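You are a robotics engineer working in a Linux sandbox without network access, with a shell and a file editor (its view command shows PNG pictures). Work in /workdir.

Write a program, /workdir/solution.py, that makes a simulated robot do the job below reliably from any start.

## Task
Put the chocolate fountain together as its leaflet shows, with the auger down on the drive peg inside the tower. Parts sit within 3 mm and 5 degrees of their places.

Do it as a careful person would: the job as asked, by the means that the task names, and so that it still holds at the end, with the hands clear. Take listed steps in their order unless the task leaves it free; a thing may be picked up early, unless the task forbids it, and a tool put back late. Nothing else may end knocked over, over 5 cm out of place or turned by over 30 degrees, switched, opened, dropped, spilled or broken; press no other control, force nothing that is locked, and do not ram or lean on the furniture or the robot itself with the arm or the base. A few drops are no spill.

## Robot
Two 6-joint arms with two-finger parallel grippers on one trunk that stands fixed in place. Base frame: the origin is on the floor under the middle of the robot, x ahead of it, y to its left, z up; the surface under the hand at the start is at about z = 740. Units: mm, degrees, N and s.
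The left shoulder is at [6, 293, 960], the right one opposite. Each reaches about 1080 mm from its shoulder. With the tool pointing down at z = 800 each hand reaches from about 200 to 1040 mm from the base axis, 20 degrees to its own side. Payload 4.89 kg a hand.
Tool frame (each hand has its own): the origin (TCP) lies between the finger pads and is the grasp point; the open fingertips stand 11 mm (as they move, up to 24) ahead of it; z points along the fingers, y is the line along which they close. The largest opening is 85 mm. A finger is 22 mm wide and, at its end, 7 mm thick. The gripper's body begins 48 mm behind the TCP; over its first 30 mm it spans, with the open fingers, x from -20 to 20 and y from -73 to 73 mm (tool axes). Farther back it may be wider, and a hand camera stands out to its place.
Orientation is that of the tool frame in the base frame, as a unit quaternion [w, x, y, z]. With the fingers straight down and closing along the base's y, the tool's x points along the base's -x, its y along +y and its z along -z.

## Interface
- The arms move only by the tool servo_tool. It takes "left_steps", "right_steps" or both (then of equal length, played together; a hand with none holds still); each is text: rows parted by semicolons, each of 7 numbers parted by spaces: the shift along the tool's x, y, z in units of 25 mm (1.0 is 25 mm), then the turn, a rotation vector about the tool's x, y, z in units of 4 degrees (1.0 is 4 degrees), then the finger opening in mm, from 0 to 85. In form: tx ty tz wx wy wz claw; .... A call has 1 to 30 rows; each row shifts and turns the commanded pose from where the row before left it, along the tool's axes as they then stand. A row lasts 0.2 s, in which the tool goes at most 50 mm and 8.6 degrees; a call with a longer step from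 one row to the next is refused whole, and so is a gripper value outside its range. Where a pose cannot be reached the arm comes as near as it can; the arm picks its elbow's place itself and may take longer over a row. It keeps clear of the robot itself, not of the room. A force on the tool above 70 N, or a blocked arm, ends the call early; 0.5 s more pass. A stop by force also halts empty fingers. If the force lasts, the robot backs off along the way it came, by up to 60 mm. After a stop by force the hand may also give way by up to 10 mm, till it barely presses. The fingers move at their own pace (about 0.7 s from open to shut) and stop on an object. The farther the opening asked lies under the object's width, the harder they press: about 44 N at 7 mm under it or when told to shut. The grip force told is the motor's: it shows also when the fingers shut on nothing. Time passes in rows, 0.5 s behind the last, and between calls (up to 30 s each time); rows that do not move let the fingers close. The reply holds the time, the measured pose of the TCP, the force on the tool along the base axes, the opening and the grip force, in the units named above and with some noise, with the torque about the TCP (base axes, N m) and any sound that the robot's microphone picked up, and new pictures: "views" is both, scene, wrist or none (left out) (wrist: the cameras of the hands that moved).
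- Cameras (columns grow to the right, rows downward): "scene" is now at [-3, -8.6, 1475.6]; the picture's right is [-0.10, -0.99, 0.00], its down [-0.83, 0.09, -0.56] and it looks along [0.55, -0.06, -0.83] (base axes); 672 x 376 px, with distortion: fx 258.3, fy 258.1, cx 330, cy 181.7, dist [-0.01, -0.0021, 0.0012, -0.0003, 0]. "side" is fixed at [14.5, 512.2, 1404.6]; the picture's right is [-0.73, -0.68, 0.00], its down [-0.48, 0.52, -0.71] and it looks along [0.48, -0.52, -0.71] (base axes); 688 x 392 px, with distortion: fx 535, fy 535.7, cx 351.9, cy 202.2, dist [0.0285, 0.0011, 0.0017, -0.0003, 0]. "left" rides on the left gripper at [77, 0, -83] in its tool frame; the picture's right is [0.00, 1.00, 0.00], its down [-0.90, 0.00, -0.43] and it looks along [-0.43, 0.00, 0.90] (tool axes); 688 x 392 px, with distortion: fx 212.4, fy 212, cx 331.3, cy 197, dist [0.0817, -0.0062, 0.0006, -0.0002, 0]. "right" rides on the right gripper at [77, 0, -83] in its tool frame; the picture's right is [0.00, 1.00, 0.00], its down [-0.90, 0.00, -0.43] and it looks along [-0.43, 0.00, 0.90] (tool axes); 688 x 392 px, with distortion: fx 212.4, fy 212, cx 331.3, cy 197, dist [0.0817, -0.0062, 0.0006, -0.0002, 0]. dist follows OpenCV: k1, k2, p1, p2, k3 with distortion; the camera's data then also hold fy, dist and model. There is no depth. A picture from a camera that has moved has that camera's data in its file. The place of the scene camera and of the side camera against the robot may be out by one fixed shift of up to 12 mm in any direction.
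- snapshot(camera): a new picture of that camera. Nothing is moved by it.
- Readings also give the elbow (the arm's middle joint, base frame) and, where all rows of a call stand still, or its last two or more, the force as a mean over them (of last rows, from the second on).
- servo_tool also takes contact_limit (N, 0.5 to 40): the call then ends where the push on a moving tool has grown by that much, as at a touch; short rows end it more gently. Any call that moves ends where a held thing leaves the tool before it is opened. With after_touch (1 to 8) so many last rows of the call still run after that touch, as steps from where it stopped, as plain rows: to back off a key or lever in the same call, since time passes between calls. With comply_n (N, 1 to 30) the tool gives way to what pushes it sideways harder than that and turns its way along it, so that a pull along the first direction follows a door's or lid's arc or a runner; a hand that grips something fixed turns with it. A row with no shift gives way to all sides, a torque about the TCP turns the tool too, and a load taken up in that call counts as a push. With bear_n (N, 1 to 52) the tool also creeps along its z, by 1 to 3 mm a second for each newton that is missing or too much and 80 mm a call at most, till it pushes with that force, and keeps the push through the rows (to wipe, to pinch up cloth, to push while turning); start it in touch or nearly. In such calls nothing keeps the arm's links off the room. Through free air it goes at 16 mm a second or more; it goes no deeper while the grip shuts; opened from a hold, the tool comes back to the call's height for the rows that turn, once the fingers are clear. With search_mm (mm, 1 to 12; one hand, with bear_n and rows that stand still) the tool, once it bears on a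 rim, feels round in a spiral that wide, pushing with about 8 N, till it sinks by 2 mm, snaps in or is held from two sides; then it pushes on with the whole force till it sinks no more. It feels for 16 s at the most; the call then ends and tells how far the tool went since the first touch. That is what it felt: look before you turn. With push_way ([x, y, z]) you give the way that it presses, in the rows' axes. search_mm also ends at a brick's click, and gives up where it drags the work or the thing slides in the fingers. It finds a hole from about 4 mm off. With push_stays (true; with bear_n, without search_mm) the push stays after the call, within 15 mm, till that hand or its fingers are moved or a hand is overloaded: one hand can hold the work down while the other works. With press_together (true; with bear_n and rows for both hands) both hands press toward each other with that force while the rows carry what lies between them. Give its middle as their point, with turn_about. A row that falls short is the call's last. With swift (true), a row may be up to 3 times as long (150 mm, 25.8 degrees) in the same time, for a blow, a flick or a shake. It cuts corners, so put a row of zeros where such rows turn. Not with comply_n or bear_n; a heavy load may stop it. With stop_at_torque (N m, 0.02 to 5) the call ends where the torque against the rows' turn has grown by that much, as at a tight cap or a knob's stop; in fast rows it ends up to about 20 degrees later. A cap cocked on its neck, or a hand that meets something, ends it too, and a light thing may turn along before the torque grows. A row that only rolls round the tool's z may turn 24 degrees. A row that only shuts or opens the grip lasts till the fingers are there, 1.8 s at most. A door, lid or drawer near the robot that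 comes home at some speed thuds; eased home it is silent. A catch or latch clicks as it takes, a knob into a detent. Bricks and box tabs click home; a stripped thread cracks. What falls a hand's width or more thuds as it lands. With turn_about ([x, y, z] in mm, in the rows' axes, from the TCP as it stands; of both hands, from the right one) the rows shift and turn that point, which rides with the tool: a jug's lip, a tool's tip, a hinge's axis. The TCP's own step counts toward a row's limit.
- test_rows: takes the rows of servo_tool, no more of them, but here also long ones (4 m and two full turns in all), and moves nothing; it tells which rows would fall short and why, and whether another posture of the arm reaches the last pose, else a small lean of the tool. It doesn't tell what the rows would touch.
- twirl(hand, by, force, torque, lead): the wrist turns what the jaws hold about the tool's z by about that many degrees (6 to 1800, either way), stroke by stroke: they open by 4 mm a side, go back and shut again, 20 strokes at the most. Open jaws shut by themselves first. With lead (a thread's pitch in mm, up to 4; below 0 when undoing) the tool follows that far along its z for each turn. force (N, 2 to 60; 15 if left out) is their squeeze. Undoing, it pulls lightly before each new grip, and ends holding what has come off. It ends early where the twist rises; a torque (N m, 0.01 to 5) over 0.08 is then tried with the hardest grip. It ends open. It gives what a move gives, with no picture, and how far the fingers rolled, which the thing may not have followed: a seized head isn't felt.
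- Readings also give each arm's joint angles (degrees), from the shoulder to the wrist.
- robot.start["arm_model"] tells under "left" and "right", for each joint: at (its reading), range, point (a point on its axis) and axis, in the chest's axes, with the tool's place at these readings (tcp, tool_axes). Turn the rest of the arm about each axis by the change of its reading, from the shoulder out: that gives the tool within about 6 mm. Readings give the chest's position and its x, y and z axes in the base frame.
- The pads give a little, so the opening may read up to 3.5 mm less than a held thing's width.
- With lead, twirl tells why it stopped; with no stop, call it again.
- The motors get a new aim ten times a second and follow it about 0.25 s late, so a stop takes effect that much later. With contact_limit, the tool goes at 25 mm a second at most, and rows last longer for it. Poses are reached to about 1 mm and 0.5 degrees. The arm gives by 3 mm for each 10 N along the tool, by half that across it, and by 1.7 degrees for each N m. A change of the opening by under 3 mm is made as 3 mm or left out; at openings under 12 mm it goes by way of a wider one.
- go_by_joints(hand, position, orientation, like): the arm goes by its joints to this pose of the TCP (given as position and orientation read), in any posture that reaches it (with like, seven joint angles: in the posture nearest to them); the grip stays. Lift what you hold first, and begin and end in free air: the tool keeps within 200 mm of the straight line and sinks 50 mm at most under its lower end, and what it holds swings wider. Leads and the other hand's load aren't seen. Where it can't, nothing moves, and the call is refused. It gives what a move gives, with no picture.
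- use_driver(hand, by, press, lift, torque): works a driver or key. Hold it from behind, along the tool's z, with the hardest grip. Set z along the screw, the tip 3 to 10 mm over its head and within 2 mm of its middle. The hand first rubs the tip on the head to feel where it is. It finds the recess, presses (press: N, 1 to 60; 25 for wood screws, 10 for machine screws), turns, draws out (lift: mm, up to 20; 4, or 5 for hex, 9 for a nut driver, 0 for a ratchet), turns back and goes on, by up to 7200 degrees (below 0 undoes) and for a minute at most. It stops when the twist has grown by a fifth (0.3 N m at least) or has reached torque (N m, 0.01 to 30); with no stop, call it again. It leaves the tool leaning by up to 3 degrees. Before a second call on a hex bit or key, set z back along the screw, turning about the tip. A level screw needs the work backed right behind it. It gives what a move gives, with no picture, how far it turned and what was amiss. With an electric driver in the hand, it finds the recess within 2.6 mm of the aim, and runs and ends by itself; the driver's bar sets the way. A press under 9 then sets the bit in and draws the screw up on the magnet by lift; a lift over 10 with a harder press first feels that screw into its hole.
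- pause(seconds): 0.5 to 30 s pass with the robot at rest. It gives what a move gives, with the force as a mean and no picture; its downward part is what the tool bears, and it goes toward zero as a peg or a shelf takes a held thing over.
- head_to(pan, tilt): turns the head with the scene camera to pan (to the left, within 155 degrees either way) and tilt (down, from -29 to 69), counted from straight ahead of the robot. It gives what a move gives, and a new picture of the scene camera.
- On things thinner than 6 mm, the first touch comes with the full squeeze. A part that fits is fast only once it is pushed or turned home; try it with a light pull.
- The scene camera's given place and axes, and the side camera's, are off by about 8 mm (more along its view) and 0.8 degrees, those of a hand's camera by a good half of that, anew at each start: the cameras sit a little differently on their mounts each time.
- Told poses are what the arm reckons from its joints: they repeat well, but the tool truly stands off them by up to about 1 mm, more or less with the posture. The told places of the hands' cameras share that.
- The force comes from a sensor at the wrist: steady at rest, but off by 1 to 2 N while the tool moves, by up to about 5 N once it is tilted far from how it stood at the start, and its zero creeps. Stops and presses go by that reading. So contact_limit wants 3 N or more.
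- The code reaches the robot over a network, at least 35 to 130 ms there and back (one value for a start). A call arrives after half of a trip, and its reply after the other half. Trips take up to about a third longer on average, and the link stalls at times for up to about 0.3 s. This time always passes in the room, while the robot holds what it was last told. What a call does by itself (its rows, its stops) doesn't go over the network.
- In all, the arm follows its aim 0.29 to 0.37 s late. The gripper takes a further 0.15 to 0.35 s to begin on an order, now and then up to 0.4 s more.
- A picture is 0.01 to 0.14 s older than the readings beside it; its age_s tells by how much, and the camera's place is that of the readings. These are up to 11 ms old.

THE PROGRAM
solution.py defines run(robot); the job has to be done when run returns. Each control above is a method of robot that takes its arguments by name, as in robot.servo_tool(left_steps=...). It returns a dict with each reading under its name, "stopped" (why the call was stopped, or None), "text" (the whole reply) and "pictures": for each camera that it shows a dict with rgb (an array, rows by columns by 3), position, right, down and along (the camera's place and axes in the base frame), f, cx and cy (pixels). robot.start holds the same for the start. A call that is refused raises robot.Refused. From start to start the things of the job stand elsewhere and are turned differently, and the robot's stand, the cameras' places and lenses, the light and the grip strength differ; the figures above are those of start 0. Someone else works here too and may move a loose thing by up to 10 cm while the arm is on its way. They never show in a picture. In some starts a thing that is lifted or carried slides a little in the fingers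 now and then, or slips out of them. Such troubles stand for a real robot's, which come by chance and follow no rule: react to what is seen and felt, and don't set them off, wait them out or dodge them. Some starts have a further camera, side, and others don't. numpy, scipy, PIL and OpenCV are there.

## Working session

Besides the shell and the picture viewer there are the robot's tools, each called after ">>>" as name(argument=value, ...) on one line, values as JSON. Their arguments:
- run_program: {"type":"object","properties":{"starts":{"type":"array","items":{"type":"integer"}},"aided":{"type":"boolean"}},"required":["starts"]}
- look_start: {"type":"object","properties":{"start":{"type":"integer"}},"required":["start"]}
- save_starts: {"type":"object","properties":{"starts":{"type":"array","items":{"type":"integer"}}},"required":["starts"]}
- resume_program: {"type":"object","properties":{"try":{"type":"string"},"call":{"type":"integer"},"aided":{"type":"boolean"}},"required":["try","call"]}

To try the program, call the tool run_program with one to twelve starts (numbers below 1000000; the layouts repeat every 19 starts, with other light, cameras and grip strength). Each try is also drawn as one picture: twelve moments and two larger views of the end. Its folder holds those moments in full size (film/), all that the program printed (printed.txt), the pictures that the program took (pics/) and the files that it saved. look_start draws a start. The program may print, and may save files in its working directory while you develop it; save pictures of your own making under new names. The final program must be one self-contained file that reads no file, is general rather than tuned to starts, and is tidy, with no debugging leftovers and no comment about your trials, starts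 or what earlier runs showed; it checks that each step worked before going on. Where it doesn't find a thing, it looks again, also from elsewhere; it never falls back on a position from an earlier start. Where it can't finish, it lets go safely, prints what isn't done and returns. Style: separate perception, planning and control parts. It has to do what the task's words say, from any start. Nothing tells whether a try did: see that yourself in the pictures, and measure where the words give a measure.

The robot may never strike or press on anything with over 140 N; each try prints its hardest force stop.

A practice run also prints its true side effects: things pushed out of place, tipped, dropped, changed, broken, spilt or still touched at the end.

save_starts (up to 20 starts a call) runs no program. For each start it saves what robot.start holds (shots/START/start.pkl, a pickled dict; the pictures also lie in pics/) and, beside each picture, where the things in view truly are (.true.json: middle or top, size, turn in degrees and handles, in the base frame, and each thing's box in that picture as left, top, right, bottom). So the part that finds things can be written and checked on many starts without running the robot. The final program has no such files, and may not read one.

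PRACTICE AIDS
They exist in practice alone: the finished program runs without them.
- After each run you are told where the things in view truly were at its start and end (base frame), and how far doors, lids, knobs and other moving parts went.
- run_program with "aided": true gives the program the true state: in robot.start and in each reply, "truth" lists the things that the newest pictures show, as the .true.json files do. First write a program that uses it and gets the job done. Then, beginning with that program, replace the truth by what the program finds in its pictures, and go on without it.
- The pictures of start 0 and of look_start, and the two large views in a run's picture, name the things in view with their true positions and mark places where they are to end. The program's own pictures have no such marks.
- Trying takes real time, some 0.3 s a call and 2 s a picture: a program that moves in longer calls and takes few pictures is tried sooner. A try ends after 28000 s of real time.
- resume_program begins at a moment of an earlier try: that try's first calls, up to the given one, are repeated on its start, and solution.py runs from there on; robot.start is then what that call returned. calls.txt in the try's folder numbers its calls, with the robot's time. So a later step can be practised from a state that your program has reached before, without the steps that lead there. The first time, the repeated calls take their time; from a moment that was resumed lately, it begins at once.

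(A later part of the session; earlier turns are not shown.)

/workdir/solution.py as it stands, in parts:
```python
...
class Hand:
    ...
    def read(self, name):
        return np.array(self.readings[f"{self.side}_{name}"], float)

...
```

```bash
cd /workdir && sed -n 1290,1839p solution.py
```

```text
        if abs(self.opening - width) < 4.5:
            self.holding = self.opening
        else:
            self.grip(before)
        return self.holding > 0

    def stand_still(self, rows, **options):
        return self.play(np.array([self.pose] * (rows + 1)), **options)


# ======================================================================================
# The job
# ======================================================================================

SETBACKS_A_PART = 12
YAWS = np.arange(-165.0, 166.0, 15.0)
LOOK_HEIGHT, CLEAR_HEIGHT, SURVEY_HEIGHT, PARK_HEIGHT = 191.0, 260.0, 320.0, 340.0
SURVEY_PLACES = ((-110, 230), (40, 280), (190, 230), (170, 0), (0, 0))
CALIBRATION_LOOKS = ((290, 0, 25), (225, 70, 25), (225, 0, 0), (225, -70, 25), (235, 0, 42),
                     (215, 0, 25))
SURE_MATCH, FAIR_MATCH = 0.1, 0.055

# What a hand carries: the part, its placement in the tool's frame and the pose it was taken in.
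Load = namedtuple("Load", "hand part placement taken")
# How a fallen part is moved: the grip, the poses that carry it, the pose that sets it down and the
# placement that it then takes.
Shift = namedtuple("Shift", "hand grip way end goal")


class Job:
    """Keeps what is known of the table and takes the steps of the leaflet one by one."""

    def __init__(self, robot):
        self.robot = robot
        readings = dict(robot.start)
        self.hands = [Hand(robot, side, readings) for side in ("left", "right")]
        self.calibrated = []    # the hands whose cameras have been calibrated
        self.base = None        # the base's foot
        self.front = self.wall = None
        self.clutter = None     # points that fill whatever is not known as a part of the fountain
        self.columns = None     # those of them that stand for the wide things around
        self.fixtures = None    # those of them that cannot be the part that is next
        self.loose = {}         # the placements of the parts that are still to be fitted
        self.tried = []         # the poses in which fallen parts have been gripped
        self.fitted = []
        self.load = None

    @property
    def table(self):
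        return self.base[2]

    @property
    def to_do(self):
        return LEAFLET_ORDER[len(self.fitted):]

    # ---- the room and ways through it

    def known(self, without=None):
        """The placements of the fountain and of the loose parts."""
        fountain = {part: Placement(self.base + part.seat * UP) for part in [BASE] + self.fitted}
        return fountain | {part: at for part, at in self.loose.items() if part is not without}

    def room(self, hand, without=None):
        other = next(each for each in self.hands if each is not hand)
        _, y, _, radius = hand.body().T
        return Room(self.table, self.front, min(self.wall, (y - radius).min() - 5), self.clutter,
                    self.known(without), other.body())

    def planner(self, hand, opening=None, without=None):
        if self.load and self.load.hand is hand:
            return Planner(hand.arm, self.room(hand, self.load.part), hand.opening,
                           self.load.placement.carry(hull(self.load.part)))
        return Planner(hand.arm, self.room(hand, without), opening or hand.order)

    def hand_near(self, place):
        return min(self.hands, key=lambda hand: apart(hand.arm.root, place))

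    def go(self, hand, goal):
        corners = self.planner(hand).route(hand.pose, goal)
        if corners is None:
            raise Setback(f"there is no clear way for the {hand.side} arm")
        hand.follow(corners, CARRY_SPEED if self.load else FREE_SPEED)

    def go_to_first(self, hand, poses, gap=ROOMY):
        """Go to the first of the poses that has room and a way to it; tells whether one had."""
        planner = self.planner(hand)
        for pose in poses:
            corners = planner.gaps(pose)[0] >= gap and planner.route(hand.pose, pose)
            if corners:
                hand.follow(corners)
                return True
        return False

    def rise(self, hand):
        """Draw the hand back along its fingers, then take it up to above the whole fountain."""
        if hand.pose[2] < self.table + CLEAR_HEIGHT - 10:
            if lean_of(hand.pose) > 5:
                hand.follow([backed(hand.pose, 60)], CARRY_SPEED / 2)
            hand.follow([at_height(hand.pose, self.table + CLEAR_HEIGHT)], CARRY_SPEED)

    def park(self, hand):
        """Take the empty hand up and aside, out of the other's way."""
        self.rise(hand)
        side = np.sign(hand.arm.root[1])
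        hand.order = WIDEST
        self.go_to_first(hand, [pose_at([x, self.base[1] + side * out, self.table + PARK_HEIGHT])
                                for out in range(530, 190, -30) for x in (520, 620)], gap=35)

    # ---- looking around

    def find_base(self):
        """Find the base roughly, in the first pictures or else by turning the head."""
        pictures = self.robot.start["pictures"]
        views = [hand.view((pictures[hand.side], hand.opening) if hand.side in pictures else None)
                 for hand in self.hands]
        views += [View(pictures["scene"])] if "scene" in pictures else []
        grid = Grid((600, 0), 600, 3)
        score, foot = find_standing(views, BASE, grid, NOMINAL_TABLE, slack=9)
        for pan in (0, -30, 30):
            if score < 0.3:
                views.append(View(self.robot.head_to(pan=pan, tilt=50)["pictures"]["scene"]))
                score, foot = find_standing(views, BASE, grid, NOMINAL_TABLE, slack=12)
        self.base = foot
        self.front, self.wall = table_edges(views, foot, self.table)
        self.clutter = cKDTree(Grid(foot, 700, 14).places(self.table + 138))  # until it is mapped

    def sweep(self, hand, shift):
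        """Pictures of this arm's half of the table, from over everything on it."""
        side, shots = np.sign(hand.arm.root[1]), []
        for ahead, out in SURVEY_PLACES:
            place = self.base + [ahead + shift, side * (out + shift), SURVEY_HEIGHT]
            inward = unit((np.array([520, side * 120, 0]) - place) * [1, 1, 0])
            if self.go_to_first(hand, [pose_at(place + 20 * step * inward) for step in range(10)]):
                shots.append(hand.shoot())
        if not shots:
            raise Setback(f"the {hand.side} arm cannot look over the table")
        return shots

    def calibrate(self, hand):
        """Learn how this hand's camera sits, and the base's exact place, from views of the base."""
        shots = []
        for distance, yaw, pitch in CALIBRATION_LOOKS:
            if self.go_to_first(hand, [looking_at(self.base + 75 * UP, distance, yaw + extra, pitch)
                                       for extra in (0, 35, -35, 90, -90)]):
                shots.append(hand.shoot())
        if len(shots) < 4:
            raise Setback(f"the {hand.side} arm cannot look at the base")
        views = [hand.view(shot) for shot in shots]
        _, guess = find_standing(views, BASE, Grid(self.base, 250, 2), self.table, slack=3)
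        foot, share, mount = calibrate_mount(views, guess)
        if share < 0.85:
            self.base = guess
            raise Setback("the base was not made out")
        hand.mount = mount
        if self.calibrated and apart(foot, self.base) < 4:
            hand.offset = foot - self.base
        else:
            self.base = foot
        self.calibrated.append(hand)
        return shots

    def track_base(self, views, tolerance):
        """Find the base anew by its bowl's rim; tells whether it has been moved."""
        foot, share = measure_standing(views, BOWL, self.base, (5, 5, 0.1))
        if share < 0.45:
            _, guess = find_standing(views, BOWL, Grid(self.base, 240, 2), self.table)
            foot, share = measure_standing(views, BOWL, guess, (5, 5, 0.1))
            if share < 0.45:
                raise Setback("the base was not made out")
        shifted = apart(foot, self.base) > tolerance
        if shifted:
            self.base[:2] = foot[:2]
        return shifted

    def survey(self, setbacks):
        """Look the table over with both hands and take stock of what is on it."""
        wide, close = [], []
        for hand in self.hands:
            shots = self.sweep(hand, shift=(0, -40, 40)[setbacks % 3])
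            if not self.calibrated:
                _, self.base = find_standing([hand.view(shot) for shot in shots], BASE,
                                             Grid((600, 0), 600, 3), self.table, slack=4)
            if hand not in self.calibrated:
                close += [hand.view(shot) for shot in self.calibrate(hand)]
            self.park(hand)
            wide += [hand.view(shot) for shot in shots]
        self.track_base((wide + close)[-1:], tolerance=4)
        self.front, self.wall = table_edges(wide + close, self.base, self.table)
        things = map_clutter(wide + close, self.base, self.table, self.front, self.wall)
        self.loose = find_parts(wide + close, self.to_do, self.base, self.front, self.wall)
        close.clear()
        part = self.to_do[0]
        if setbacks and part in self.loose:  # it may have landed askew or upside down
            upright = measure_standing(wide, part, self.loose[part].foot)[1] > 0.6
            if not upright or (setbacks % 3 == 0 and part is not TOWER):
                del self.loose[part]
        self.set_clutter(things)
        if part not in self.loose:
            self.loose[part] = self.search(part, wide)
            self.set_clutter(things)

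    def set_clutter(self, things):
        surfaces = np.vstack([at.carry(hull(part)) for part, at in self.known().items()])
        if self.columns is None:
            columns = built_up(things, self.base, self.table)
            self.columns = self.fixtures = columns[level_gaps(columns, surfaces) > 22]
        self.clutter = cKDTree(np.vstack([things[level_gaps(things, surfaces) > 22],
                                          self.columns[level_gaps(self.columns, surfaces) > 60]]))

    def look_down(self, hand, place, yaw):
        """A view from straight over the place, with the hand turned about as given."""
        yaws = sorted(YAWS, key=lambda each: abs(each - yaw))
        if not self.go_to_first(hand, [camera_over(place, place[2] + LOOK_HEIGHT + rise, each)
                                       for rise in (0, 50, 100) for each in yaws]):
            raise Setback("there is no room to look closely")
        return hand.view()

    def look_round(self, target, nearest, yaws):
        """Views of a place from all round it, each from as near as there is room for."""
        hand, views = self.hand_near(target), []
        for yaw in hand.arm.bearing(target) + np.array(yaws):
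            looks = product(range(nearest, 340, 30), (28, 14), (0, -20, 20))
            if self.go_to_first(hand, [looking_at(target, distance, yaw + extra, pitch, above=15)
                                       for distance, pitch, extra in looks]):
                views.append(hand.view())
        self.park(hand)
        return views

    def look_for(self, part, place, yaws=(-135, -45, 45, 135)):
        """The best match for the part, in any pose, near this place."""
        all_over = apart(place, self.base) < 20  # all over the fountain
        views = [EdgeView(view, self.known(without=part))
                 for view in self.look_round(place, 250 if all_over else 170, yaws)]
        if len(views) < 2:
            return Match(0.0, Placement(place))
        rests = rests_on_fountain(part, self.base, self.fitted, place, np.inf if all_over else 55)
        if not all_over:
            rests = chain(rests, rests_on_table(part, Grid(place, 42, 5).places(self.table)))
        return max((Match(score - self.doubt(part, placement), placement)
                    for score, placement in find_anyhow(views, part, rests, blur=3)),
                   key=lambda match: match.score)

    def doubt(self, part, placement):
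        """What a match loses for sinking into the table, or lying where something else stood."""
        sunk = self.table - placement.carry(hull(part))[:, 2].min()
        occupied = level_gaps(placement.middle(part)[None], self.fixtures)[0] < 8
        return 0.002 * max(sunk - 3, 0) + 0.03 * occupied

    def leads(self, part, views, places):
        """The fountain and the likeliest of these places on the table, the best lead first."""
        leads = [(SURE_MATCH, self.base + 80 * UP)]
        if len(places):
            views = [EdgeView(view, self.known()) for view in views]
            for score, placement in find_anyhow(views, part, rests_on_table(part, places), blur=2):
                if all(apart(placement.middle(part), place) > 45 for _, place in leads):
                    leads.append((score, placement.middle(part)))
        return [place for _, place in sorted(leads[:4], key=lambda lead: -lead[0])]

    def search(self, part, views):
        """Find the part however it lies, looking first where something is new on the table."""
        places = Grid(self.base, 560, 7).places(self.table)
        places = places[level_gaps(places, self.clutter.data) < 9]
        old = level_gaps(places, self.fixtures) < 15
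        for group in (places[~old], places[old]):
            matches = []
            for place in self.leads(part, views, group):
                matches.append(self.look_for(part, place))
                if matches[-1].score > SURE_MATCH:
                    return matches[-1].placement
            for score, placement in sorted(matches, key=lambda match: -match.score):
                if score > FAIR_MATCH:  # it counts once a look from other sides bears it out
                    middle = placement.middle(part)
                    score, placement = self.look_for(part, middle, yaws=(-160, -90, 0, 90))
                    if score > FAIR_MATCH and apart(placement.middle(part), middle) < 8:
                        return placement
        raise Setback(f"the {part.name} was not found")

    # ---- taking a standing part

    @staticmethod
    def choose(options, least=3.0):
        """Of (planner, poses, result) options, the result with the most merit, if one has room."""
        best, best_merit = None, -np.inf
        for planner, poses, result in options:
            gap, merit = planner.merit(poses)
            if gap >= least and merit > best_merit:
                best, best_merit = result, merit
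        return best

    def plan_take(self, part):
        """The hand and the yaw to take the part from above, if it stands on the table with room."""
        placement, high, options = self.loose[part], self.base + PARK_HEIGHT * UP, []
        if placement.tilt > 12 or placement.foot[2] > self.table + 15:
            return None
        foot = np.append(placement.middle(part)[:2], self.table)
        self.loose[part] = Placement(foot)
        for hand in self.hands:
            if hand.arm.solve(pose_at(high, hand.arm.bearing(high))[None])[0][0] > 0:
                planner = self.planner(hand, part.take_opening, without=part)
                for yaw in YAWS:
                    ends = (pose_at(foot + z * UP, yaw) for z in (part.grip_height, LOOK_HEIGHT))
                    options.append((planner, between(*ends, 20), (hand, yaw)))
        return self.choose(options)

    def take(self, part, hand, yaw):
        """Grip a standing part from above."""
        foot = self.loose[part].foot
        hand.order = part.take_opening
        view = self.look_down(hand, foot, yaw)
        if part is not AUGER:
            _, foot = find_standing([view], part, Grid(foot, part.radius + 25, 1.5), foot[2])
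        foot = self.recognise(view, part, foot, first_look=True)
        self.go(hand, pose_at(foot + LOOK_HEIGHT * UP, yaw))
        self.approach(hand, pose_at(foot + (part.height + 55) * UP, yaw), part)
        foot = self.recognise(hand.view(), part, foot)
        self.approach(hand, pose_at(foot + part.grip_height * UP, yaw), part)
        self.clasp(hand, part, part.grip_width)
        foot, axes = self.load.placement
        self.load = self.load._replace(placement=Placement(foot * [1, 0, 1], axes))  # it is centred
        self.draw_out(self.planner(hand).way_out(hand.pose))

    def recognise(self, view, part, guess, first_look=False):
        """The exact foot of a part that stands near the guess."""
        foot, share = measure_standing([view], part, guess)
        if share < 0.65 or (apart(foot, guess) > 4 and not first_look):
            raise Setback(f"the {part.name} is not where it was seen")
        if not first_look or foot[2] < guess[2] + 5:
            foot[2] = guess[2]
        self.loose[part] = Placement(foot)
        return foot

    @staticmethod
    def approach(hand, goal, part):
        if hand.feel(goal):
            raise Setback(f"the fingers met something beside the {part.name}")
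        hand.settle(goal)

    def clasp(self, hand, part, width):
        if not hand.clasp(width):
            raise Setback(f"the {part.name} is not well in the fingers")
        self.load = Load(hand, part, in_hand(hand.pose, self.loose[part]), hand.pose)
        self.fixtures = self.clutter.data

    def draw_out(self, goal):
        if self.load.hand.feel(goal, force=14):
            raise Setback(f"the {self.load.part.name} is caught on something")

    def let_go(self, play=22):
        hand, self.load = self.load.hand, None
        hand.grip(hand.opening + play)

    # ---- standing a fallen part up

    def grip_options(self, part, placement, tilts):
        """The grips that have room and can set the part down at one of the tilts, the best first.

        Each comes as (hand, grip, landings).
        """
        rooms, found = [self.room(hand, without=part) for hand in self.hands], []
        for grip in grips_on(part, placement):
            ends = next(filter(None, (landings(part, placement, grip, tilt) for tilt in tilts)), [])
            if not ends:
                continue
            repeats = sum(np.linalg.norm(grip.pose - pose) < 30 for pose in self.tried)
            lean = lean_of(holding(in_hand(grip.pose, placement), ends[0]))
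            cost = grip.cost + (ends[0].tilt + lean) / 10 + 15 * repeats
            for hand, room in zip(self.hands, rooms):
                gap, merit = Planner(hand.arm, room, grip.opening).merit(way_in(grip.pose))
                if gap >= 1.5:
                    found.append((merit - cost, (hand, grip, ends)))
        return [option for _, option in sorted(found, key=lambda item: -item[0])]

    def plan_shifts(self, part, tilts):
        """Ways to move the part to a roomy spot and set it down there at one of the tilts."""
        placement = self.loose[part]
        for hand, grip, ends in self.grip_options(part, placement, tilts)[:30]:
            room, held = self.room(hand, without=part), in_hand(grip.pose, placement)
            planner = Planner(hand.arm, room, grip.opening, held.carry(hull(part)))
            if self.planner(hand, grip.opening).route(hand.pose, way_in(grip.pose)[0]) is None:
                continue
            out = planner.way_out(grip.pose)
            spots = room.free_spots(placement.middle(part))
            goals = (Placement(spot + foot, axes) for spot, (foot, axes) in product(spots, ends))
            roomy = (goal for goal in goals if planner.gaps(way_in(holding(held, goal))).min() >= 8)
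            for goal in islice(roomy, 12):
                way = planner.carry_way(out, holding(held, goal), held.middle(part))
                if way is not None:
                    yield Shift(hand, grip, way, holding(held, goal), goal)

    def shift(self, part, plan):
        hand, grip = plan.hand, plan.grip
        self.tried.append(grip.pose)
        hand.order = grip.opening
        self.go(hand, way_in(grip.pose)[0])
        self.approach(hand, grip.pose, part)
        self.clasp(hand, part, grip.width)
        self.draw_out(plan.way[0])
        hand.play(np.vstack([hand.pose, plan.way[1:]]))
        if not hand.feel(moved(plan.end, -15 * UP), force=3, step=3):
            raise Setback(f"the {part.name} did not come down on the table")
        self.let_go(SIDE_PLAY)
        self.loose[part] = plan.goal
        self.park(hand)

    def stand_up(self, part):
        """Put the part on its foot in a roomy spot, first laying it down there if need be."""
        for _ in range(3):
            plan = next(self.plan_shifts(part, part.righting), None)
            if plan:
                self.shift(part, plan)
                self.loose[part] = Placement(np.append(plan.goal.foot[:2], self.table))
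                return
            plan = next((plan for plan in islice(self.plan_shifts(part, [part.lying]), 12)
                         if self.grip_options(part, plan.goal, part.righting)), None)
            if not plan:
                break
            self.shift(part, plan)
            score, placement = self.look_for(part, plan.goal.middle(part))
            if score < FAIR_MATCH:
                raise Setback(f"the {part.name} is not where it was laid")
            self.loose[part] = placement
        raise Setback(f"there is no room to stand the {part.name} up")

    # ---- fitting it

    def bring_over(self):
        """Carry the part to just over the fountain. Returns the pose in which it is seated."""
        hand, part, (held, _), _ = self.load

        def held_at(height, yaw):
            return pose_at(self.base + height * UP - axes_of(pose_at(self.base, yaw)) @ held, yaw)

        hover = top_of(self.fitted) + 32
        planner = self.planner(hand)
        swings = (0, 35, 70) if part is AUGER else (0,)
        yaw = self.choose([(planner, [held_at(height, yaw + extra) for extra in swings
                                      for height in (part.seat + 15, hover)], yaw)
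                           for yaw in YAWS], least=0.0)
        if yaw is None:
            raise Setback("there is no room to reach the fountain")
        for _ in range(4):
            self.go(hand, held_at(hover, yaw))
            view = hand.view()
            view.hide(part, self.base + hover * UP)
            if not self.track_base([view], tolerance=2):
                hand.settle(held_at(hover, yaw))
                return held_at(part.seat, yaw)
        raise Setback("the base does not stay in one place")

    def lower(self, seat):
        """Lower the held part onto its seat, feeling its way where it catches."""
        hand, part = self.load.hand, self.load.part
        floor = self.table + TOWER.seat + TOWER.height - 44 if TOWER in self.fitted else -np.inf
        bottom = max(seat[2] - 3, floor)
        caught = max(bottom, seat[2]) + 8  # from lower than this the part is left to slide home
        hand.feel(at_height(seat, bottom))
        for degrees in (66, -66, 66):
            home = hand.twist(degrees) if part is AUGER else hand.pose[2] < caught
            if home:
                break
            hand.stand_still(3, bear_n=8, search_mm=4)
            hand.feel(at_height(hand.pose, bottom))
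        if hand.pose[2] > seat[2] + 30:
            raise Setback(f"the {part.name} does not go on")

    def feel_seated(self, hand, part):
        """Whether the part's top is at its height on the fountain, by touch from over it."""
        height = part.seat + part.height + finger_reach(part.top_opening)
        on_top = pose_at(self.base + height * UP, hand.pose[3])
        hand.follow([at_height(hand.pose, max(hand.pose[2], on_top[2] + 35))], CARRY_SPEED)
        hand.grip(part.top_opening)
        hand.settle(at_height(on_top, hand.pose[2]))
        if not hand.feel(moved(on_top, 16 * UP), force=4):
            hand.feel(moved(on_top, -7 * UP), force=4, step=2)
        excess = hand.pose[2] - on_top[2]
        hand.grip(part.top_opening + 10)
        self.park(hand)
        return abs(excess) < 4

    def check_seated(self, part):
        """Go over the fountain and feel whether the part is on its seat."""
        hand, over = self.hand_near(self.base), self.base + (part.seat + part.height + 75) * UP
        if not self.go_to_first(hand, [pose_at(over, yaw) for yaw in sorted(YAWS, key=abs)]):
            raise Setback("there is no room to reach the fountain")
        return self.feel_seated(hand, part)

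    def fit(self, part, setbacks):
        if part not in self.loose:
            raise Setback(f"the {part.name} was not seen standing")
        seat = self.base + part.seat * UP
        if not (np.linalg.norm(self.loose[part].foot - seat) < 8 and self.check_seated(part)):
            if not self.plan_take(part):
                self.stand_up(part)
            if setbacks and self.fitted and not self.check_seated(self.fitted[-1]):
                raise Setback(f"the {self.fitted.pop().name} is no longer on its seat")
            way = self.plan_take(part)
            if not way:
                raise Setback(f"there is no room to take the {part.name}")
            self.take(part, *way)
            self.lower(self.bring_over())
            self.let_go()
            self.loose[part] = Placement(self.base + part.seat * UP)
            if not self.feel_seated(way[0], part):
                raise Setback(f"the {part.name} is not on its seat")
        del self.loose[part]
        self.fitted.append(part)
        self.fixtures = self.columns

    # ---- the whole

    def put_down(self):
        """Put the held part back where it was taken, or failing that down where it is."""
        hand = self.load.hand
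        with suppress(Setback):
            self.go(hand, moved(self.load.taken, 30 * UP))
        if hand.holding:
            hand.feel(at_height(hand.pose, self.table + 20), force=4)
            self.let_go(SIDE_PLAY)

    def withdraw(self):
        """Put down what is still held, and take both hands up and aside."""
        if self.load and self.load.hand.holding:
            with suppress(Setback):
                self.put_down()
        self.load = None
        for hand in sorted(self.hands, key=lambda hand: hand.pose[2]):
            with suppress(Setback):
                self.park(hand)

    def run(self):
        self.find_base()
        setbacks = Counter()
        while self.to_do and setbacks[self.to_do[0]] < SETBACKS_A_PART:
            self.withdraw()
            try:
                self.survey(setbacks[self.to_do[0]])
                for part in self.to_do:
                    self.fit(part, setbacks[part])
            except Setback as setback:
                print(f"Setback: {setback}.")
                setbacks.update(self.to_do[:1])
        self.withdraw()
        if self.to_do:
            print("Not done, still to be fitted:", ", ".join(part.name for part in self.to_do))
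        else:
            print("The fountain is put together.")


def run(robot):
    Job(robot).run()
```

```bash
cd /workdir && cat dev/build.sh && tail -c 60 src/d_plan.py | od -c | tail -5 && python3 - <<'E'
import re
p='src/d_plan.py'
s=open(p).read().rstrip('\n')+'\n'
open(p,'w').write(s)
E
dev/build.sh final; grep -n -B5 '^# Control' solution.py; grep -n -B4 '^# ====' solution.py | grep -c '^[0-9]*-$'; python3 -c "import ast;ast.parse(open('solution.py').read())"; grep -nE 'truth|open\(|imwrite|pickle|TODO|debug|start [0-9]' solution.py; md5sum solution.py; cp solution.py dev/final_candidate.py
```

```text
#!/bin/sh
cd /workdir; cat src/[a-y]_*.py > solution.py
[ "$1" = final ] || cat $2 dev/wrap.py >> solution.py
python -m py_compile solution.py
0000000   i   f       g   a   p       >   =       R   O   O   M   Y   :
0000020  \n                                                            
0000040       b   r   e   a   k  \n                                   r
0000060   e   t   u   r   n       b   e   s   t  \n  \n
0000074
1173-                break
1174-        return best
1175-
1176-
1177-# ======================================================================================
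1178:# Control
7
69fc74cbd9e2abf59939466d167fad34  solution.py
```

>>> run_program(starts=[300,301,302,303,304,305,306,307,308,309])

```text
start 300: the program ran to its end; ended at 648 s after 299 calls; force stops 0; side effects: none; picture: runs/031_start300/film.png
truly, at the start (base frame, mm): chocolate fountain base middle [586.0, -61.0, 787.0], turned -176.0 degrees; white auger middle [614.0, 37.0, 754.0], turned -118.0 degrees; fountain tower middle [606.0, -215.0, 808.0], turned -68.0 degrees; large fountain tier middle [371.0, 100.0, 761.0], turned 152.0 degrees; small fountain tier middle [451.0, -259.0, 758.0], turned 79.0 degrees; fountain crown middle [581.0, -347.0, 754.0], turned -3.0 degrees; drying peg middle [522.0, 127.0, 754.0], turned -76.0 degrees; fountain leaflet middle [838.0, -21.0, 873.0], turned -84.0 degrees; coil spring middle [525.0, 370.0, 765.0], turned -90.0 degrees; piston rod middle [525.0, 430.0, 838.0], turned -90.0 degrees
truly, at the end (base frame, mm): chocolate fountain base middle [586.0, -61.0, 787.0], turned -176.0 degrees; white auger middle [586.0, -61.0, 875.0], turned 10.0 degrees; fountain tower middle [586.0, -61.0, 876.0], turned -8.0 degrees; large fountain tier middle [586.0, -61.0, 861.0], turned 161.0 degrees; small fountain tier middle [586.0, -62.0, 904.0], turned 109.0 degrees; fountain crown middle [586.0, -62.0, 946.0], turned 8.0 degrees; piston rod middle [525.0, 430.0, 838.0], turned -90.0 degrees; glaze depositor middle [455.0, 610.0, 842.0], turned -90.0 degrees; coil spring middle [525.0, 370.0, 765.0], turned -90.0 degrees; brass thumb nut middle [435.0, 430.0, 756.0], turned 90.0 degrees; white parts board middle [480.0, 400.0, 765.0], turned -90.0 degrees; brass thumb nut middle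 [435.0, 370.0, 756.0], turned 90.0 degrees; depositor leaflet middle [813.0, 610.0, 873.0], turned -90.0 degrees
Setback: the part slipped out of the fingers.
The fountain is put together.

start 301: the program ran to its end; ended at 1209 s after 604 calls; force stops 0; side effects: none; picture: runs/031_start301/film.png
truly, at the start (base frame, mm): chocolate fountain base middle [387.0, 17.0, 787.0], turned -92.0 degrees; white auger middle [523.0, 108.0, 807.0], turned 124.0 degrees; fountain tower middle [495.0, -315.0, 808.0], turned -59.0 degrees; large fountain tier middle [302.0, 242.0, 761.0], turned -46.0 degrees; small fountain tier middle [323.0, -176.0, 758.0], turned -33.0 degrees; fountain crown middle [400.0, -328.0, 754.0], turned -45.0 degrees; fountain leaflet middle [703.0, -14.0, 873.0], turned -79.0 degrees; drying peg middle [455.0, 170.0, 754.0], turned -90.0 degrees
truly, at the end (base frame, mm): chocolate fountain base middle [387.0, 17.0, 787.0], turned -92.0 degrees; white auger middle [387.0, 17.0, 875.0], turned 35.0 degrees; fountain tower middle [387.0, 17.0, 876.0], turned -56.0 degrees; large fountain tier middle [387.0, 18.0, 861.0], turned -62.0 degrees; small fountain tier middle [387.0, 17.0, 904.0], turned -6.0 degrees; fountain crown middle [387.0, 17.0, 946.0], turned 21.0 degrees; piston rod middle [425.0, 480.0, 838.0], turned -90.0 degrees; glaze depositor middle [355.0, 660.0, 842.0], turned -90.0 degrees; depositor leaflet middle [714.0, 660.0, 873.0], turned -90.0 degrees; coil spring middle [425.0, 420.0, 765.0], turned -90.0 degrees; white parts board middle [380.0, 450.0, 765.0], turned -90.0 degrees; brass thumb nut middle [335.0, 480.0, 756.0], turned 90.0 degrees; brass thumb nut middle [335.0,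 420.0, 756.0], turned 90.0 degrees
Setback: the part slipped out of the fingers.
Setback: the part slipped out of the fingers.
Setback: the part slipped out of the fingers.
Setback: the part slipped out of the fingers.
Setback: the part slipped out of the fingers.
Setback: the part slipped out of the fingers.
The fountain is put together.

start 302: the program ran to its end; ended at 444 s after 247 calls; force stops 0; side effects: none; picture: runs/031_start302/film.png
truly, at the start (base frame, mm): chocolate fountain base middle [577.0, -10.0, 787.0], turned 0.0 degrees; white auger middle [780.0, 256.0, 807.0], turned 64.0 degrees; fountain tower middle [641.0, -296.0, 808.0], turned -150.0 degrees; large fountain tier middle [550.0, 195.0, 761.0], turned 119.0 degrees; small fountain tier middle [528.0, -213.0, 758.0], turned -99.0 degrees; fountain crown middle [780.0, -202.0, 754.0], turned 107.0 degrees; drying peg middle [705.0, 170.0, 754.0], turned -90.0 degrees; piston rod middle [675.0, 480.0, 838.0], turned -90.0 degrees; coil spring middle [675.0, 420.0, 765.0], turned -90.0 degrees; brass thumb nut middle [585.0, 420.0, 756.0], turned 90.0 degrees; fountain leaflet middle [953.0, 38.0, 873.0], turned -89.0 degrees; white parts board middle [630.0, 450.0, 765.0], turned -90.0 degrees; brass thumb nut middle [585.0, 480.0, 756.0], turned 90.0 degrees
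truly, at the end (base frame, mm): chocolate fountain base middle [577.0, -10.0, 787.0], turned 0.0 degrees; white auger middle [577.0, -10.0, 875.0], turned 7.0 degrees; fountain tower middle [577.0, -10.0, 876.0], turned -119.0 degrees; large fountain tier middle [577.0, -10.0, 861.0], turned 99.0 degrees; small fountain tier middle [577.0, -11.0, 904.0], turned -90.0 degrees; fountain crown middle [577.0, -11.0, 946.0], turned 80.0 degrees; piston rod middle [675.0, 480.0, 838.0], turned -90.0 degrees; brass thumb nut middle [585.0, 480.0, 756.0], turned 90.0 degrees; glaze depositor middle [605.0, 660.0, 842.0], turned -90.0 degrees; brass thumb nut middle [585.0, 420.0, 756.0], turned 90.0 degrees; white parts board middle [630.0, 450.0, 765.0], turned -90.0 degrees; coil spring middle [675.0, 420.0, 765.0], turned -90.0 degrees
Setback: the part slipped out of the fingers.
The fountain is put together.

start 303: the program ran to its end; ended at 364 s after 194 calls; force stops 0; side effects: none; picture: runs/031_start303/film.png
truly, at the start (base frame, mm): chocolate fountain base middle [465.0, -30.0, 787.0], turned 172.0 degrees; white auger middle [661.0, -16.0, 807.0], turned 164.0 degrees; fountain tower middle [642.0, 65.0, 808.0], turned 13.0 degrees; large fountain tier middle [453.0, 252.0, 761.0], turned 28.0 degrees; small fountain tier middle [449.0, -268.0, 758.0], turned 23.0 degrees; fountain crown middle [558.0, -232.0, 754.0], turned -179.0 degrees; drying peg middle [605.0, 170.0, 754.0], turned -90.0 degrees; fountain leaflet middle [839.0, -48.0, 873.0], turned -92.0 degrees; piston rod middle [575.0, 480.0, 838.0], turned -90.0 degrees; coil spring middle [575.0, 420.0, 765.0], turned -90.0 degrees; brass thumb nut middle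 [485.0, 420.0, 756.0], turned 90.0 degrees; white parts board middle [530.0, 450.0, 765.0], turned -90.0 degrees
truly, at the end (base frame, mm): chocolate fountain base middle [465.0, -30.0, 787.0], turned 172.0 degrees; white auger middle [465.0, -30.0, 875.0], turned 120.0 degrees; fountain tower middle [464.0, -30.0, 876.0], turned -2.0 degrees; large fountain tier middle [464.0, -30.0, 861.0], turned -2.0 degrees; small fountain tier middle [464.0, -31.0, 904.0], turned 54.0 degrees; fountain crown middle [465.0, -31.0, 946.0], turned -149.0 degrees; piston rod middle [575.0, 480.0, 838.0], turned -90.0 degrees; glaze depositor middle [505.0, 660.0, 842.0], turned -90.0 degrees; brass thumb nut middle [485.0, 480.0, 756.0], turned 90.0 degrees; coil spring middle [575.0, 420.0, 765.0], turned -90.0 degrees; brass thumb nut middle [485.0, 420.0, 756.0], turned 90.0 degrees; white parts board middle [530.0, 450.0, 765.0], turned -90.0 degrees
The fountain is put together.

start 304: the program ran to its end; ended at 472 s after 244 calls; force stops 0; side effects: none; picture: runs/031_start304/film.png
truly, at the start (base frame, mm): chocolate fountain base middle [467.0, 13.0, 787.0], turned -88.0 degrees; white auger middle [480.0, 171.0, 807.0], turned 154.0 degrees; fountain tower middle [638.0, -244.0, 808.0], turned 98.0 degrees; large fountain tier middle [370.0, 243.0, 761.0], turned 88.0 degrees; small fountain tier middle [402.0, -202.0, 758.0], turned 148.0 degrees; fountain crown middle [636.0, -60.0, 754.0], turned 25.0 degrees; drying peg middle [555.0, 170.0, 754.0], turned -90.0 degrees; fountain leaflet middle [818.0, -68.0, 873.0], turned -82.0 degrees
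truly, at the end (base frame, mm): chocolate fountain base middle [467.0, 13.0, 787.0], turned -88.0 degrees; white auger middle [468.0, 13.0, 875.0], turned 157.0 degrees; fountain tower middle [467.0, 12.0, 876.0], turned 128.0 degrees; large fountain tier middle [468.0, 13.0, 861.0], turned 57.0 degrees; small fountain tier middle [468.0, 12.0, 904.0], turned 164.0 degrees; fountain crown middle [467.0, 12.0, 946.0], turned 89.0 degrees; piston rod middle [525.0, 480.0, 838.0], turned -90.0 degrees; glaze depositor middle [455.0, 660.0, 842.0], turned -90.0 degrees; coil spring middle [525.0, 420.0, 765.0], turned -90.0 degrees; brass thumb nut middle [435.0, 480.0, 756.0], turned 90.0 degrees; white parts board middle [480.0, 450.0, 765.0], turned -90.0 degrees; brass thumb nut middle [435.0, 420.0, 756.0], turned 90.0 degrees; depositor leaflet middle [813.0, 660.0, 873.0], turned -90.0 degrees
Setback: the crown is not where it was seen.
The fountain is put together.

start 305: the program ran to its end; ended at 510 s after 246 calls; force stops 0; side effects: none; picture: runs/031_start305/film.png
truly, at the start (base frame, mm): chocolate fountain base middle [581.0, -56.0, 787.0], turned 4.0 degrees; white auger middle [759.0, 12.0, 807.0], turned 169.0 degrees; fountain tower middle [734.0, -96.0, 808.0], turned -96.0 degrees; large fountain tier middle [537.0, 231.0, 761.0], turned -145.0 degrees; small fountain tier middle [647.0, -359.0, 758.0], turned -174.0 degrees; fountain crown middle [520.0, -214.0, 754.0], turned -21.0 degrees; drying peg middle [705.0, 120.0, 754.0], turned -90.0 degrees; piston rod middle [675.0, 430.0, 838.0], turned -90.0 degrees; brass thumb nut middle [585.0, 370.0, 756.0], turned 90.0 degrees; coil spring middle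 [675.0, 370.0, 765.0], turned -90.0 degrees; white parts board middle [630.0, 400.0, 765.0], turned -90.0 degrees; brass thumb nut middle [585.0, 430.0, 756.0], turned 90.0 degrees
truly, at the end (base frame, mm): chocolate fountain base middle [581.0, -56.0, 787.0], turned 4.0 degrees; white auger middle [581.0, -56.0, 875.0], turned 127.0 degrees; fountain tower middle [580.0, -55.0, 876.0], turned -68.0 degrees; large fountain tier middle [581.0, -56.0, 861.0], turned -176.0 degrees; small fountain tier middle [581.0, -56.0, 904.0], turned -142.0 degrees; fountain crown middle [580.0, -56.0, 946.0], turned -51.0 degrees; piston rod middle [675.0, 430.0, 838.0], turned -90.0 degrees; brass thumb nut middle [585.0, 430.0, 756.0], turned 90.0 degrees; glaze depositor middle [605.0, 610.0, 842.0], turned -90.0 degrees; brass thumb nut middle [585.0, 370.0, 756.0], turned 90.0 degrees; white parts board middle [630.0, 400.0, 765.0], turned -90.0 degrees; coil spring middle [675.0, 370.0, 765.0], turned -90.0 degrees
Setback: the part slipped out of the fingers.
The fountain is put together.

start 306: the program ran to its end; ended at 353 s after 194 calls; force stops 0; side effects: none; picture: runs/031_start306/film.png
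truly, at the start (base frame, mm): chocolate fountain base middle [578.0, -74.0, 787.0], turned -92.0 degrees; white auger middle [441.0, -1.0, 807.0], turned 54.0 degrees; fountain tower middle [730.0, -180.0, 808.0], turned 119.0 degrees; large fountain tier middle [529.0, 152.0, 761.0], turned -92.0 degrees; small fountain tier middle [526.0, -258.0, 758.0], turned -25.0 degrees; fountain crown middle [694.0, -314.0, 754.0], turned -92.0 degrees; drying peg middle [655.0, 120.0, 754.0], turned -90.0 degrees; fountain leaflet middle [893.0, 47.0, 873.0], turned -88.0 degrees; coil spring middle [625.0, 370.0, 765.0], turned -90.0 degrees; brass thumb nut middle [535.0, 370.0, 756.0], turned 90.0 degrees; piston rod middle [625.0, 430.0, 838.0], turned -90.0 degrees
truly, at the end (base frame, mm): chocolate fountain base middle [578.0, -74.0, 787.0], turned -92.0 degrees; white auger middle [578.0, -74.0, 875.0], turned 35.0 degrees; fountain tower middle [578.0, -74.0, 876.0], turned 118.0 degrees; large fountain tier middle [578.0, -75.0, 861.0], turned -109.0 degrees; small fountain tier middle [578.0, -73.0, 904.0], turned -25.0 degrees; fountain crown middle [578.0, -73.0, 946.0], turned -77.0 degrees; piston rod middle [625.0, 430.0, 838.0], turned -90.0 degrees; brass thumb nut middle [535.0, 430.0, 756.0], turned 90.0 degrees; glaze depositor middle [555.0, 610.0, 842.0], turned -90.0 degrees; brass thumb nut middle [535.0, 370.0, 756.0], turned 90.0 degrees; coil spring middle [625.0, 370.0, 765.0], turned -90.0 degrees; white parts board middle [580.0, 400.0, 765.0], turned -90.0 degrees
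The fountain is put together.

start 307: the program ran to its end; ended at 469 s after 236 calls; force stops 0; side effects: none; picture: runs/031_start307/film.png
truly, at the start (base frame, mm): chocolate fountain base middle [625.0, 0.0, 787.0], turned -94.0 degrees; white auger middle [692.0, 279.0, 807.0], turned 168.0 degrees; fountain tower middle [479.0, 17.0, 808.0], turned -172.0 degrees; large fountain tier middle [523.0, 241.0, 761.0], turned -85.0 degrees; small fountain tier middle [624.0, -301.0, 758.0], turned -100.0 degrees; fountain crown middle [683.0, -161.0, 754.0], turned -63.0 degrees; drying peg middle [705.0, 170.0, 754.0], turned -90.0 degrees; brass thumb nut middle [585.0, 420.0, 756.0], turned 90.0 degrees; piston rod middle [675.0, 480.0, 838.0], turned -90.0 degrees; coil spring middle [675.0, 420.0, 765.0], turned -90.0 degrees; white parts board middle [630.0, 450.0, 765.0], turned -90.0 degrees; brass thumb nut middle [585.0, 480.0, 756.0], turned 90.0 degrees; fountain leaflet middle [953.0, 97.0, 873.0], turned -98.0 degrees
truly, at the end (base frame, mm): chocolate fountain base middle [625.0, 0.0, 787.0], turned -94.0 degrees; white auger middle [625.0, 0.0, 875.0], turned 87.0 degrees; fountain tower middle [626.0, 1.0, 876.0], turned -173.0 degrees; large fountain tier middle [626.0, 1.0, 861.0], turned -109.0 degrees; small fountain tier middle [625.0, 0.0, 904.0], turned -70.0 degrees; fountain crown middle [625.0, 0.0, 946.0], turned -107.0 degrees; piston rod middle [675.0, 480.0, 838.0], turned -90.0 degrees; glaze depositor middle [605.0, 660.0, 842.0], turned -90.0 degrees; brass thumb nut middle [585.0, 480.0, 756.0], turned 90.0 degrees; brass thumb nut middle [585.0, 420.0, 756.0], turned 90.0 degrees; white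 parts board middle [630.0, 450.0, 765.0], turned -90.0 degrees; coil spring middle [675.0, 420.0, 765.0], turned -90.0 degrees
Setback: the part slipped out of the fingers.
The fountain is put together.

start 308: the program ran to its end; ended at 455 s after 241 calls; force stops 0; side effects: none; picture: runs/031_start308/film.png
truly, at the start (base frame, mm): chocolate fountain base middle [669.0, -51.0, 787.0], turned -87.0 degrees; white auger middle [843.0, 111.0, 807.0], turned 129.0 degrees; fountain tower middle [822.0, -56.0, 808.0], turned 170.0 degrees; large fountain tier middle [599.0, 237.0, 761.0], turned 174.0 degrees; small fountain tier middle [593.0, -286.0, 758.0], turned -175.0 degrees; fountain crown middle [745.0, -249.0, 754.0], turned -44.0 degrees; drying peg middle [755.0, 120.0, 754.0], turned -90.0 degrees; brass thumb nut middle [635.0, 370.0, 756.0], turned 90.0 degrees; coil spring middle [725.0, 370.0, 765.0], turned -90.0 degrees; piston rod middle [725.0, 430.0, 838.0], turned -90.0 degrees; white parts board middle [680.0, 400.0, 765.0], turned -90.0 degrees; brass thumb nut middle [635.0, 430.0, 756.0], turned 90.0 degrees
truly, at the end (base frame, mm): chocolate fountain base middle [669.0, -51.0, 787.0], turned -87.0 degrees; white auger middle [669.0, -51.0, 875.0], turned 40.0 degrees; fountain tower middle [669.0, -50.0, 876.0], turned -146.0 degrees; large fountain tier middle [668.0, -51.0, 861.0], turned 130.0 degrees; small fountain tier middle [669.0, -51.0, 904.0], turned -161.0 degrees; fountain crown middle [668.0, -51.0, 946.0], turned -30.0 degrees; piston rod middle [725.0, 430.0, 838.0], turned -90.0 degrees; brass thumb nut middle [635.0, 430.0, 756.0], turned 90.0 degrees; glaze depositor middle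 [655.0, 610.0, 842.0], turned -90.0 degrees; brass thumb nut middle [635.0, 370.0, 756.0], turned 90.0 degrees; white parts board middle [680.0, 400.0, 765.0], turned -90.0 degrees; coil spring middle [725.0, 370.0, 765.0], turned -90.0 degrees
Setback: the part slipped out of the fingers.
The fountain is put together.

start 309: the program ran to its end; ended at 695 s after 314 calls; force stops 0; side effects: none; picture: runs/031_start309/film.png
truly, at the start (base frame, mm): chocolate fountain base middle [583.0, -30.0, 787.0], turned -88.0 degrees; white auger middle [669.0, 207.0, 754.0], turned 51.0 degrees; fountain tower middle [691.0, -195.0, 808.0], turned -126.0 degrees; large fountain tier middle [550.0, 249.0, 761.0], turned -99.0 degrees; small fountain tier middle [512.0, -267.0, 758.0], turned -64.0 degrees; fountain crown middle [696.0, -343.0, 754.0], turned 128.0 degrees; drying peg middle [655.0, 120.0, 754.0], turned -90.0 degrees; fountain leaflet middle [883.0, 67.0, 873.0], turned -81.0 degrees; brass thumb nut middle [535.0, 370.0, 756.0], turned 90.0 degrees; coil spring middle [625.0, 370.0, 765.0], turned -90.0 degrees; piston rod middle [625.0, 430.0, 838.0], turned -90.0 degrees; white parts board middle [580.0, 400.0, 765.0], turned -90.0 degrees
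truly, at the end (base frame, mm): chocolate fountain base middle [583.0, -30.0, 787.0], turned -88.0 degrees; white auger middle [583.0, -30.0, 875.0], turned 33.0 degrees; fountain tower middle [583.0, -29.0, 876.0], turned -111.0 degrees; large fountain tier middle [582.0, -30.0, 861.0], turned -100.0 degrees; small fountain tier middle [583.0, -29.0, 904.0], turned -33.0 degrees; fountain crown middle [582.0, -29.0, 946.0], turned 159.0 degrees; piston rod middle [625.0, 430.0, 838.0], turned -90.0 degrees; glaze depositor middle [555.0, 610.0, 842.0], turned -90.0 degrees; brass thumb nut middle [535.0, 430.0, 756.0], turned 90.0 degrees; brass thumb nut middle [535.0, 370.0, 756.0], turned 90.0 degrees; white parts board middle [580.0, 400.0, 765.0], turned -90.0 degrees; coil spring middle [625.0, 370.0, 765.0], turned -90.0 degrees
Setback: the small tier does not go on.
The fountain is put together.
```

View /workdir/runs/031_start301/film.png

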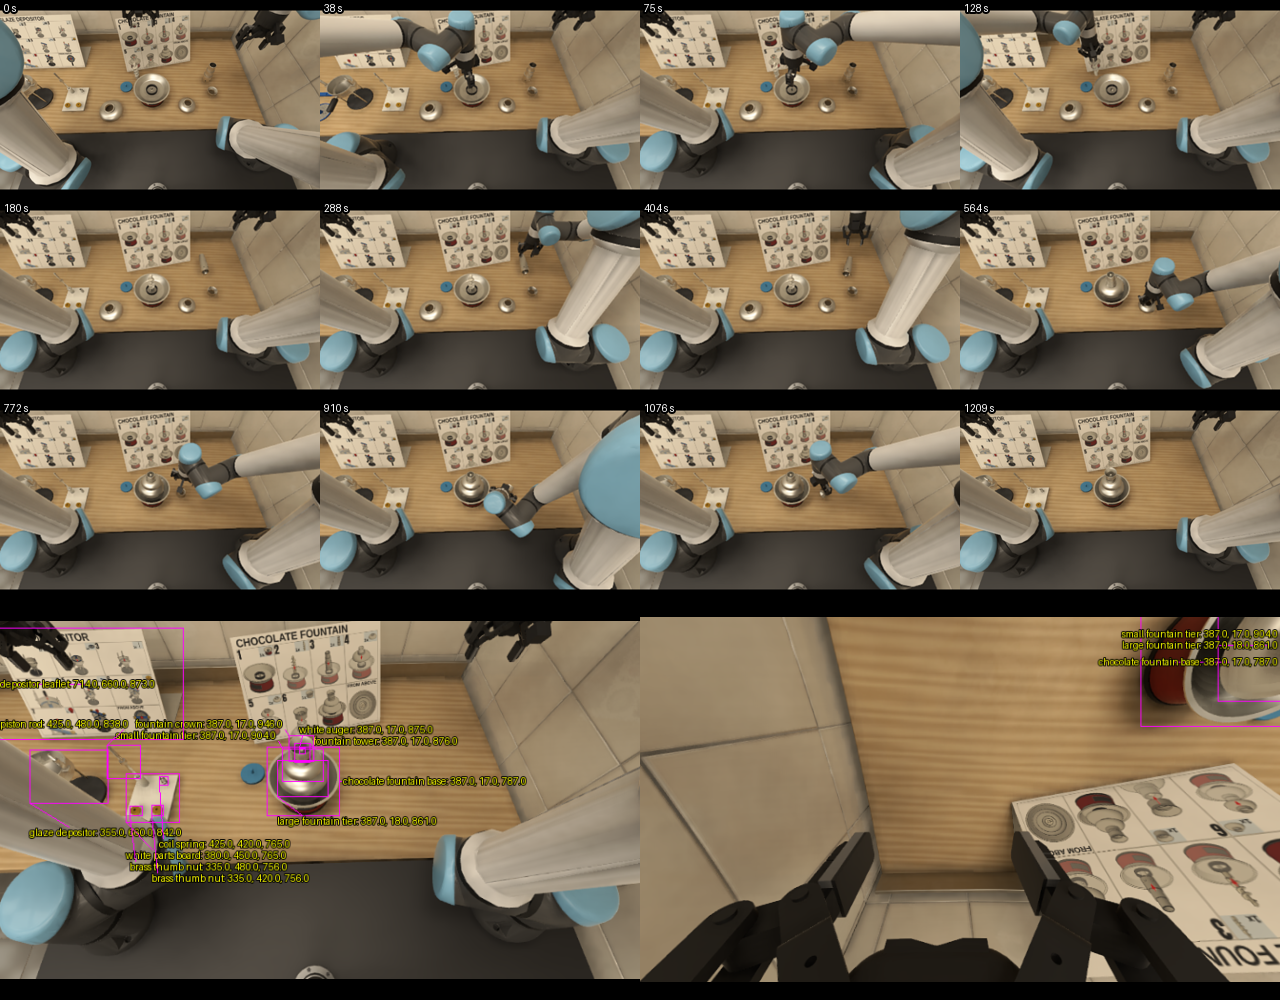

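View /workdir/runs/031_start309/film.png

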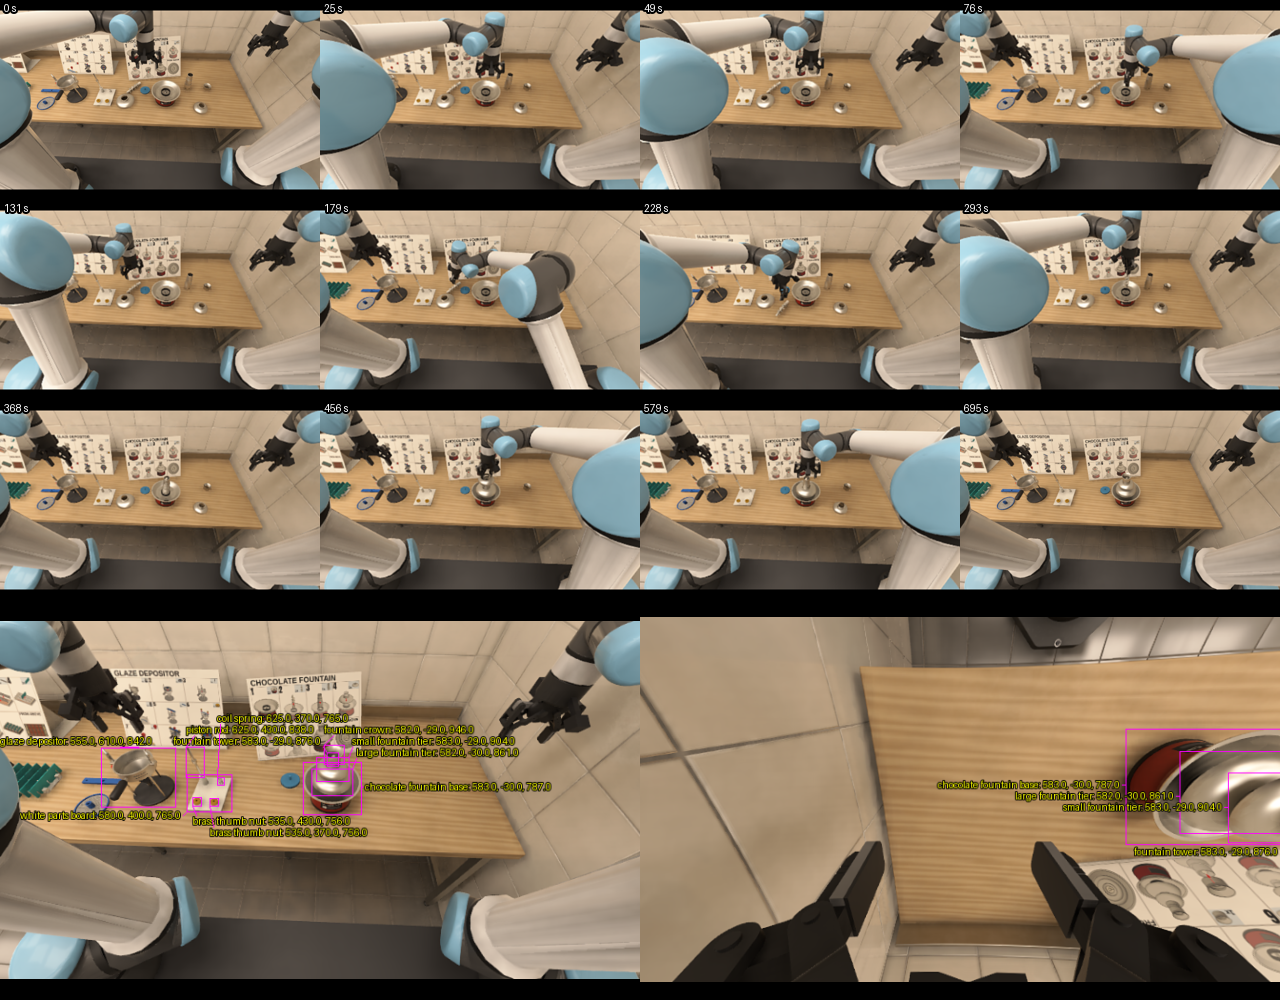

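```bash
cd /workdir; md5sum solution.py; ls runs/031_start309; for r in runs/031_start30*; do echo "== $r"; cat $r/printed.txt; done; head -5 runs/031_start309/calls.txt; grep -n -iE 'thud|stop|left the' runs/031_start309/calls.txt | head -40
```

```text
69fc74cbd9e2abf59939466d167fad34  solution.py
calls.txt
film
film.png
pics
printed.txt
solution.py
== runs/031_start300
Setback: the part slipped out of the fingers.
The fountain is put together.
== runs/031_start301
Setback: the part slipped out of the fingers.
Setback: the part slipped out of the fingers.
Setback: the part slipped out of the fingers.
Setback: the part slipped out of the fingers.
Setback: the part slipped out of the fingers.
Setback: the part slipped out of the fingers.
The fountain is put together.
== runs/031_start302
Setback: the part slipped out of the fingers.
The fountain is put together.
== runs/031_start303
The fountain is put together.
== runs/031_start304
Setback: the crown is not where it was seen.
The fountain is put together.
== runs/031_start305
Setback: the part slipped out of the fingers.
The fountain is put together.
== runs/031_start306
The fountain is put together.
== runs/031_start307
Setback: the part slipped out of the fingers.
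The fountain is put together.
== runs/031_start308
Setback: the part slipped out of the fingers.
The fountain is put together.
== runs/031_start309
Setback: the small tier does not go on.
The fountain is put together.
1 3.9 s servo_tool
2 5.6 s servo_tool
3 8.3 s servo_tool
4 9.4 s servo_tool
5 9.5 s snapshot
```

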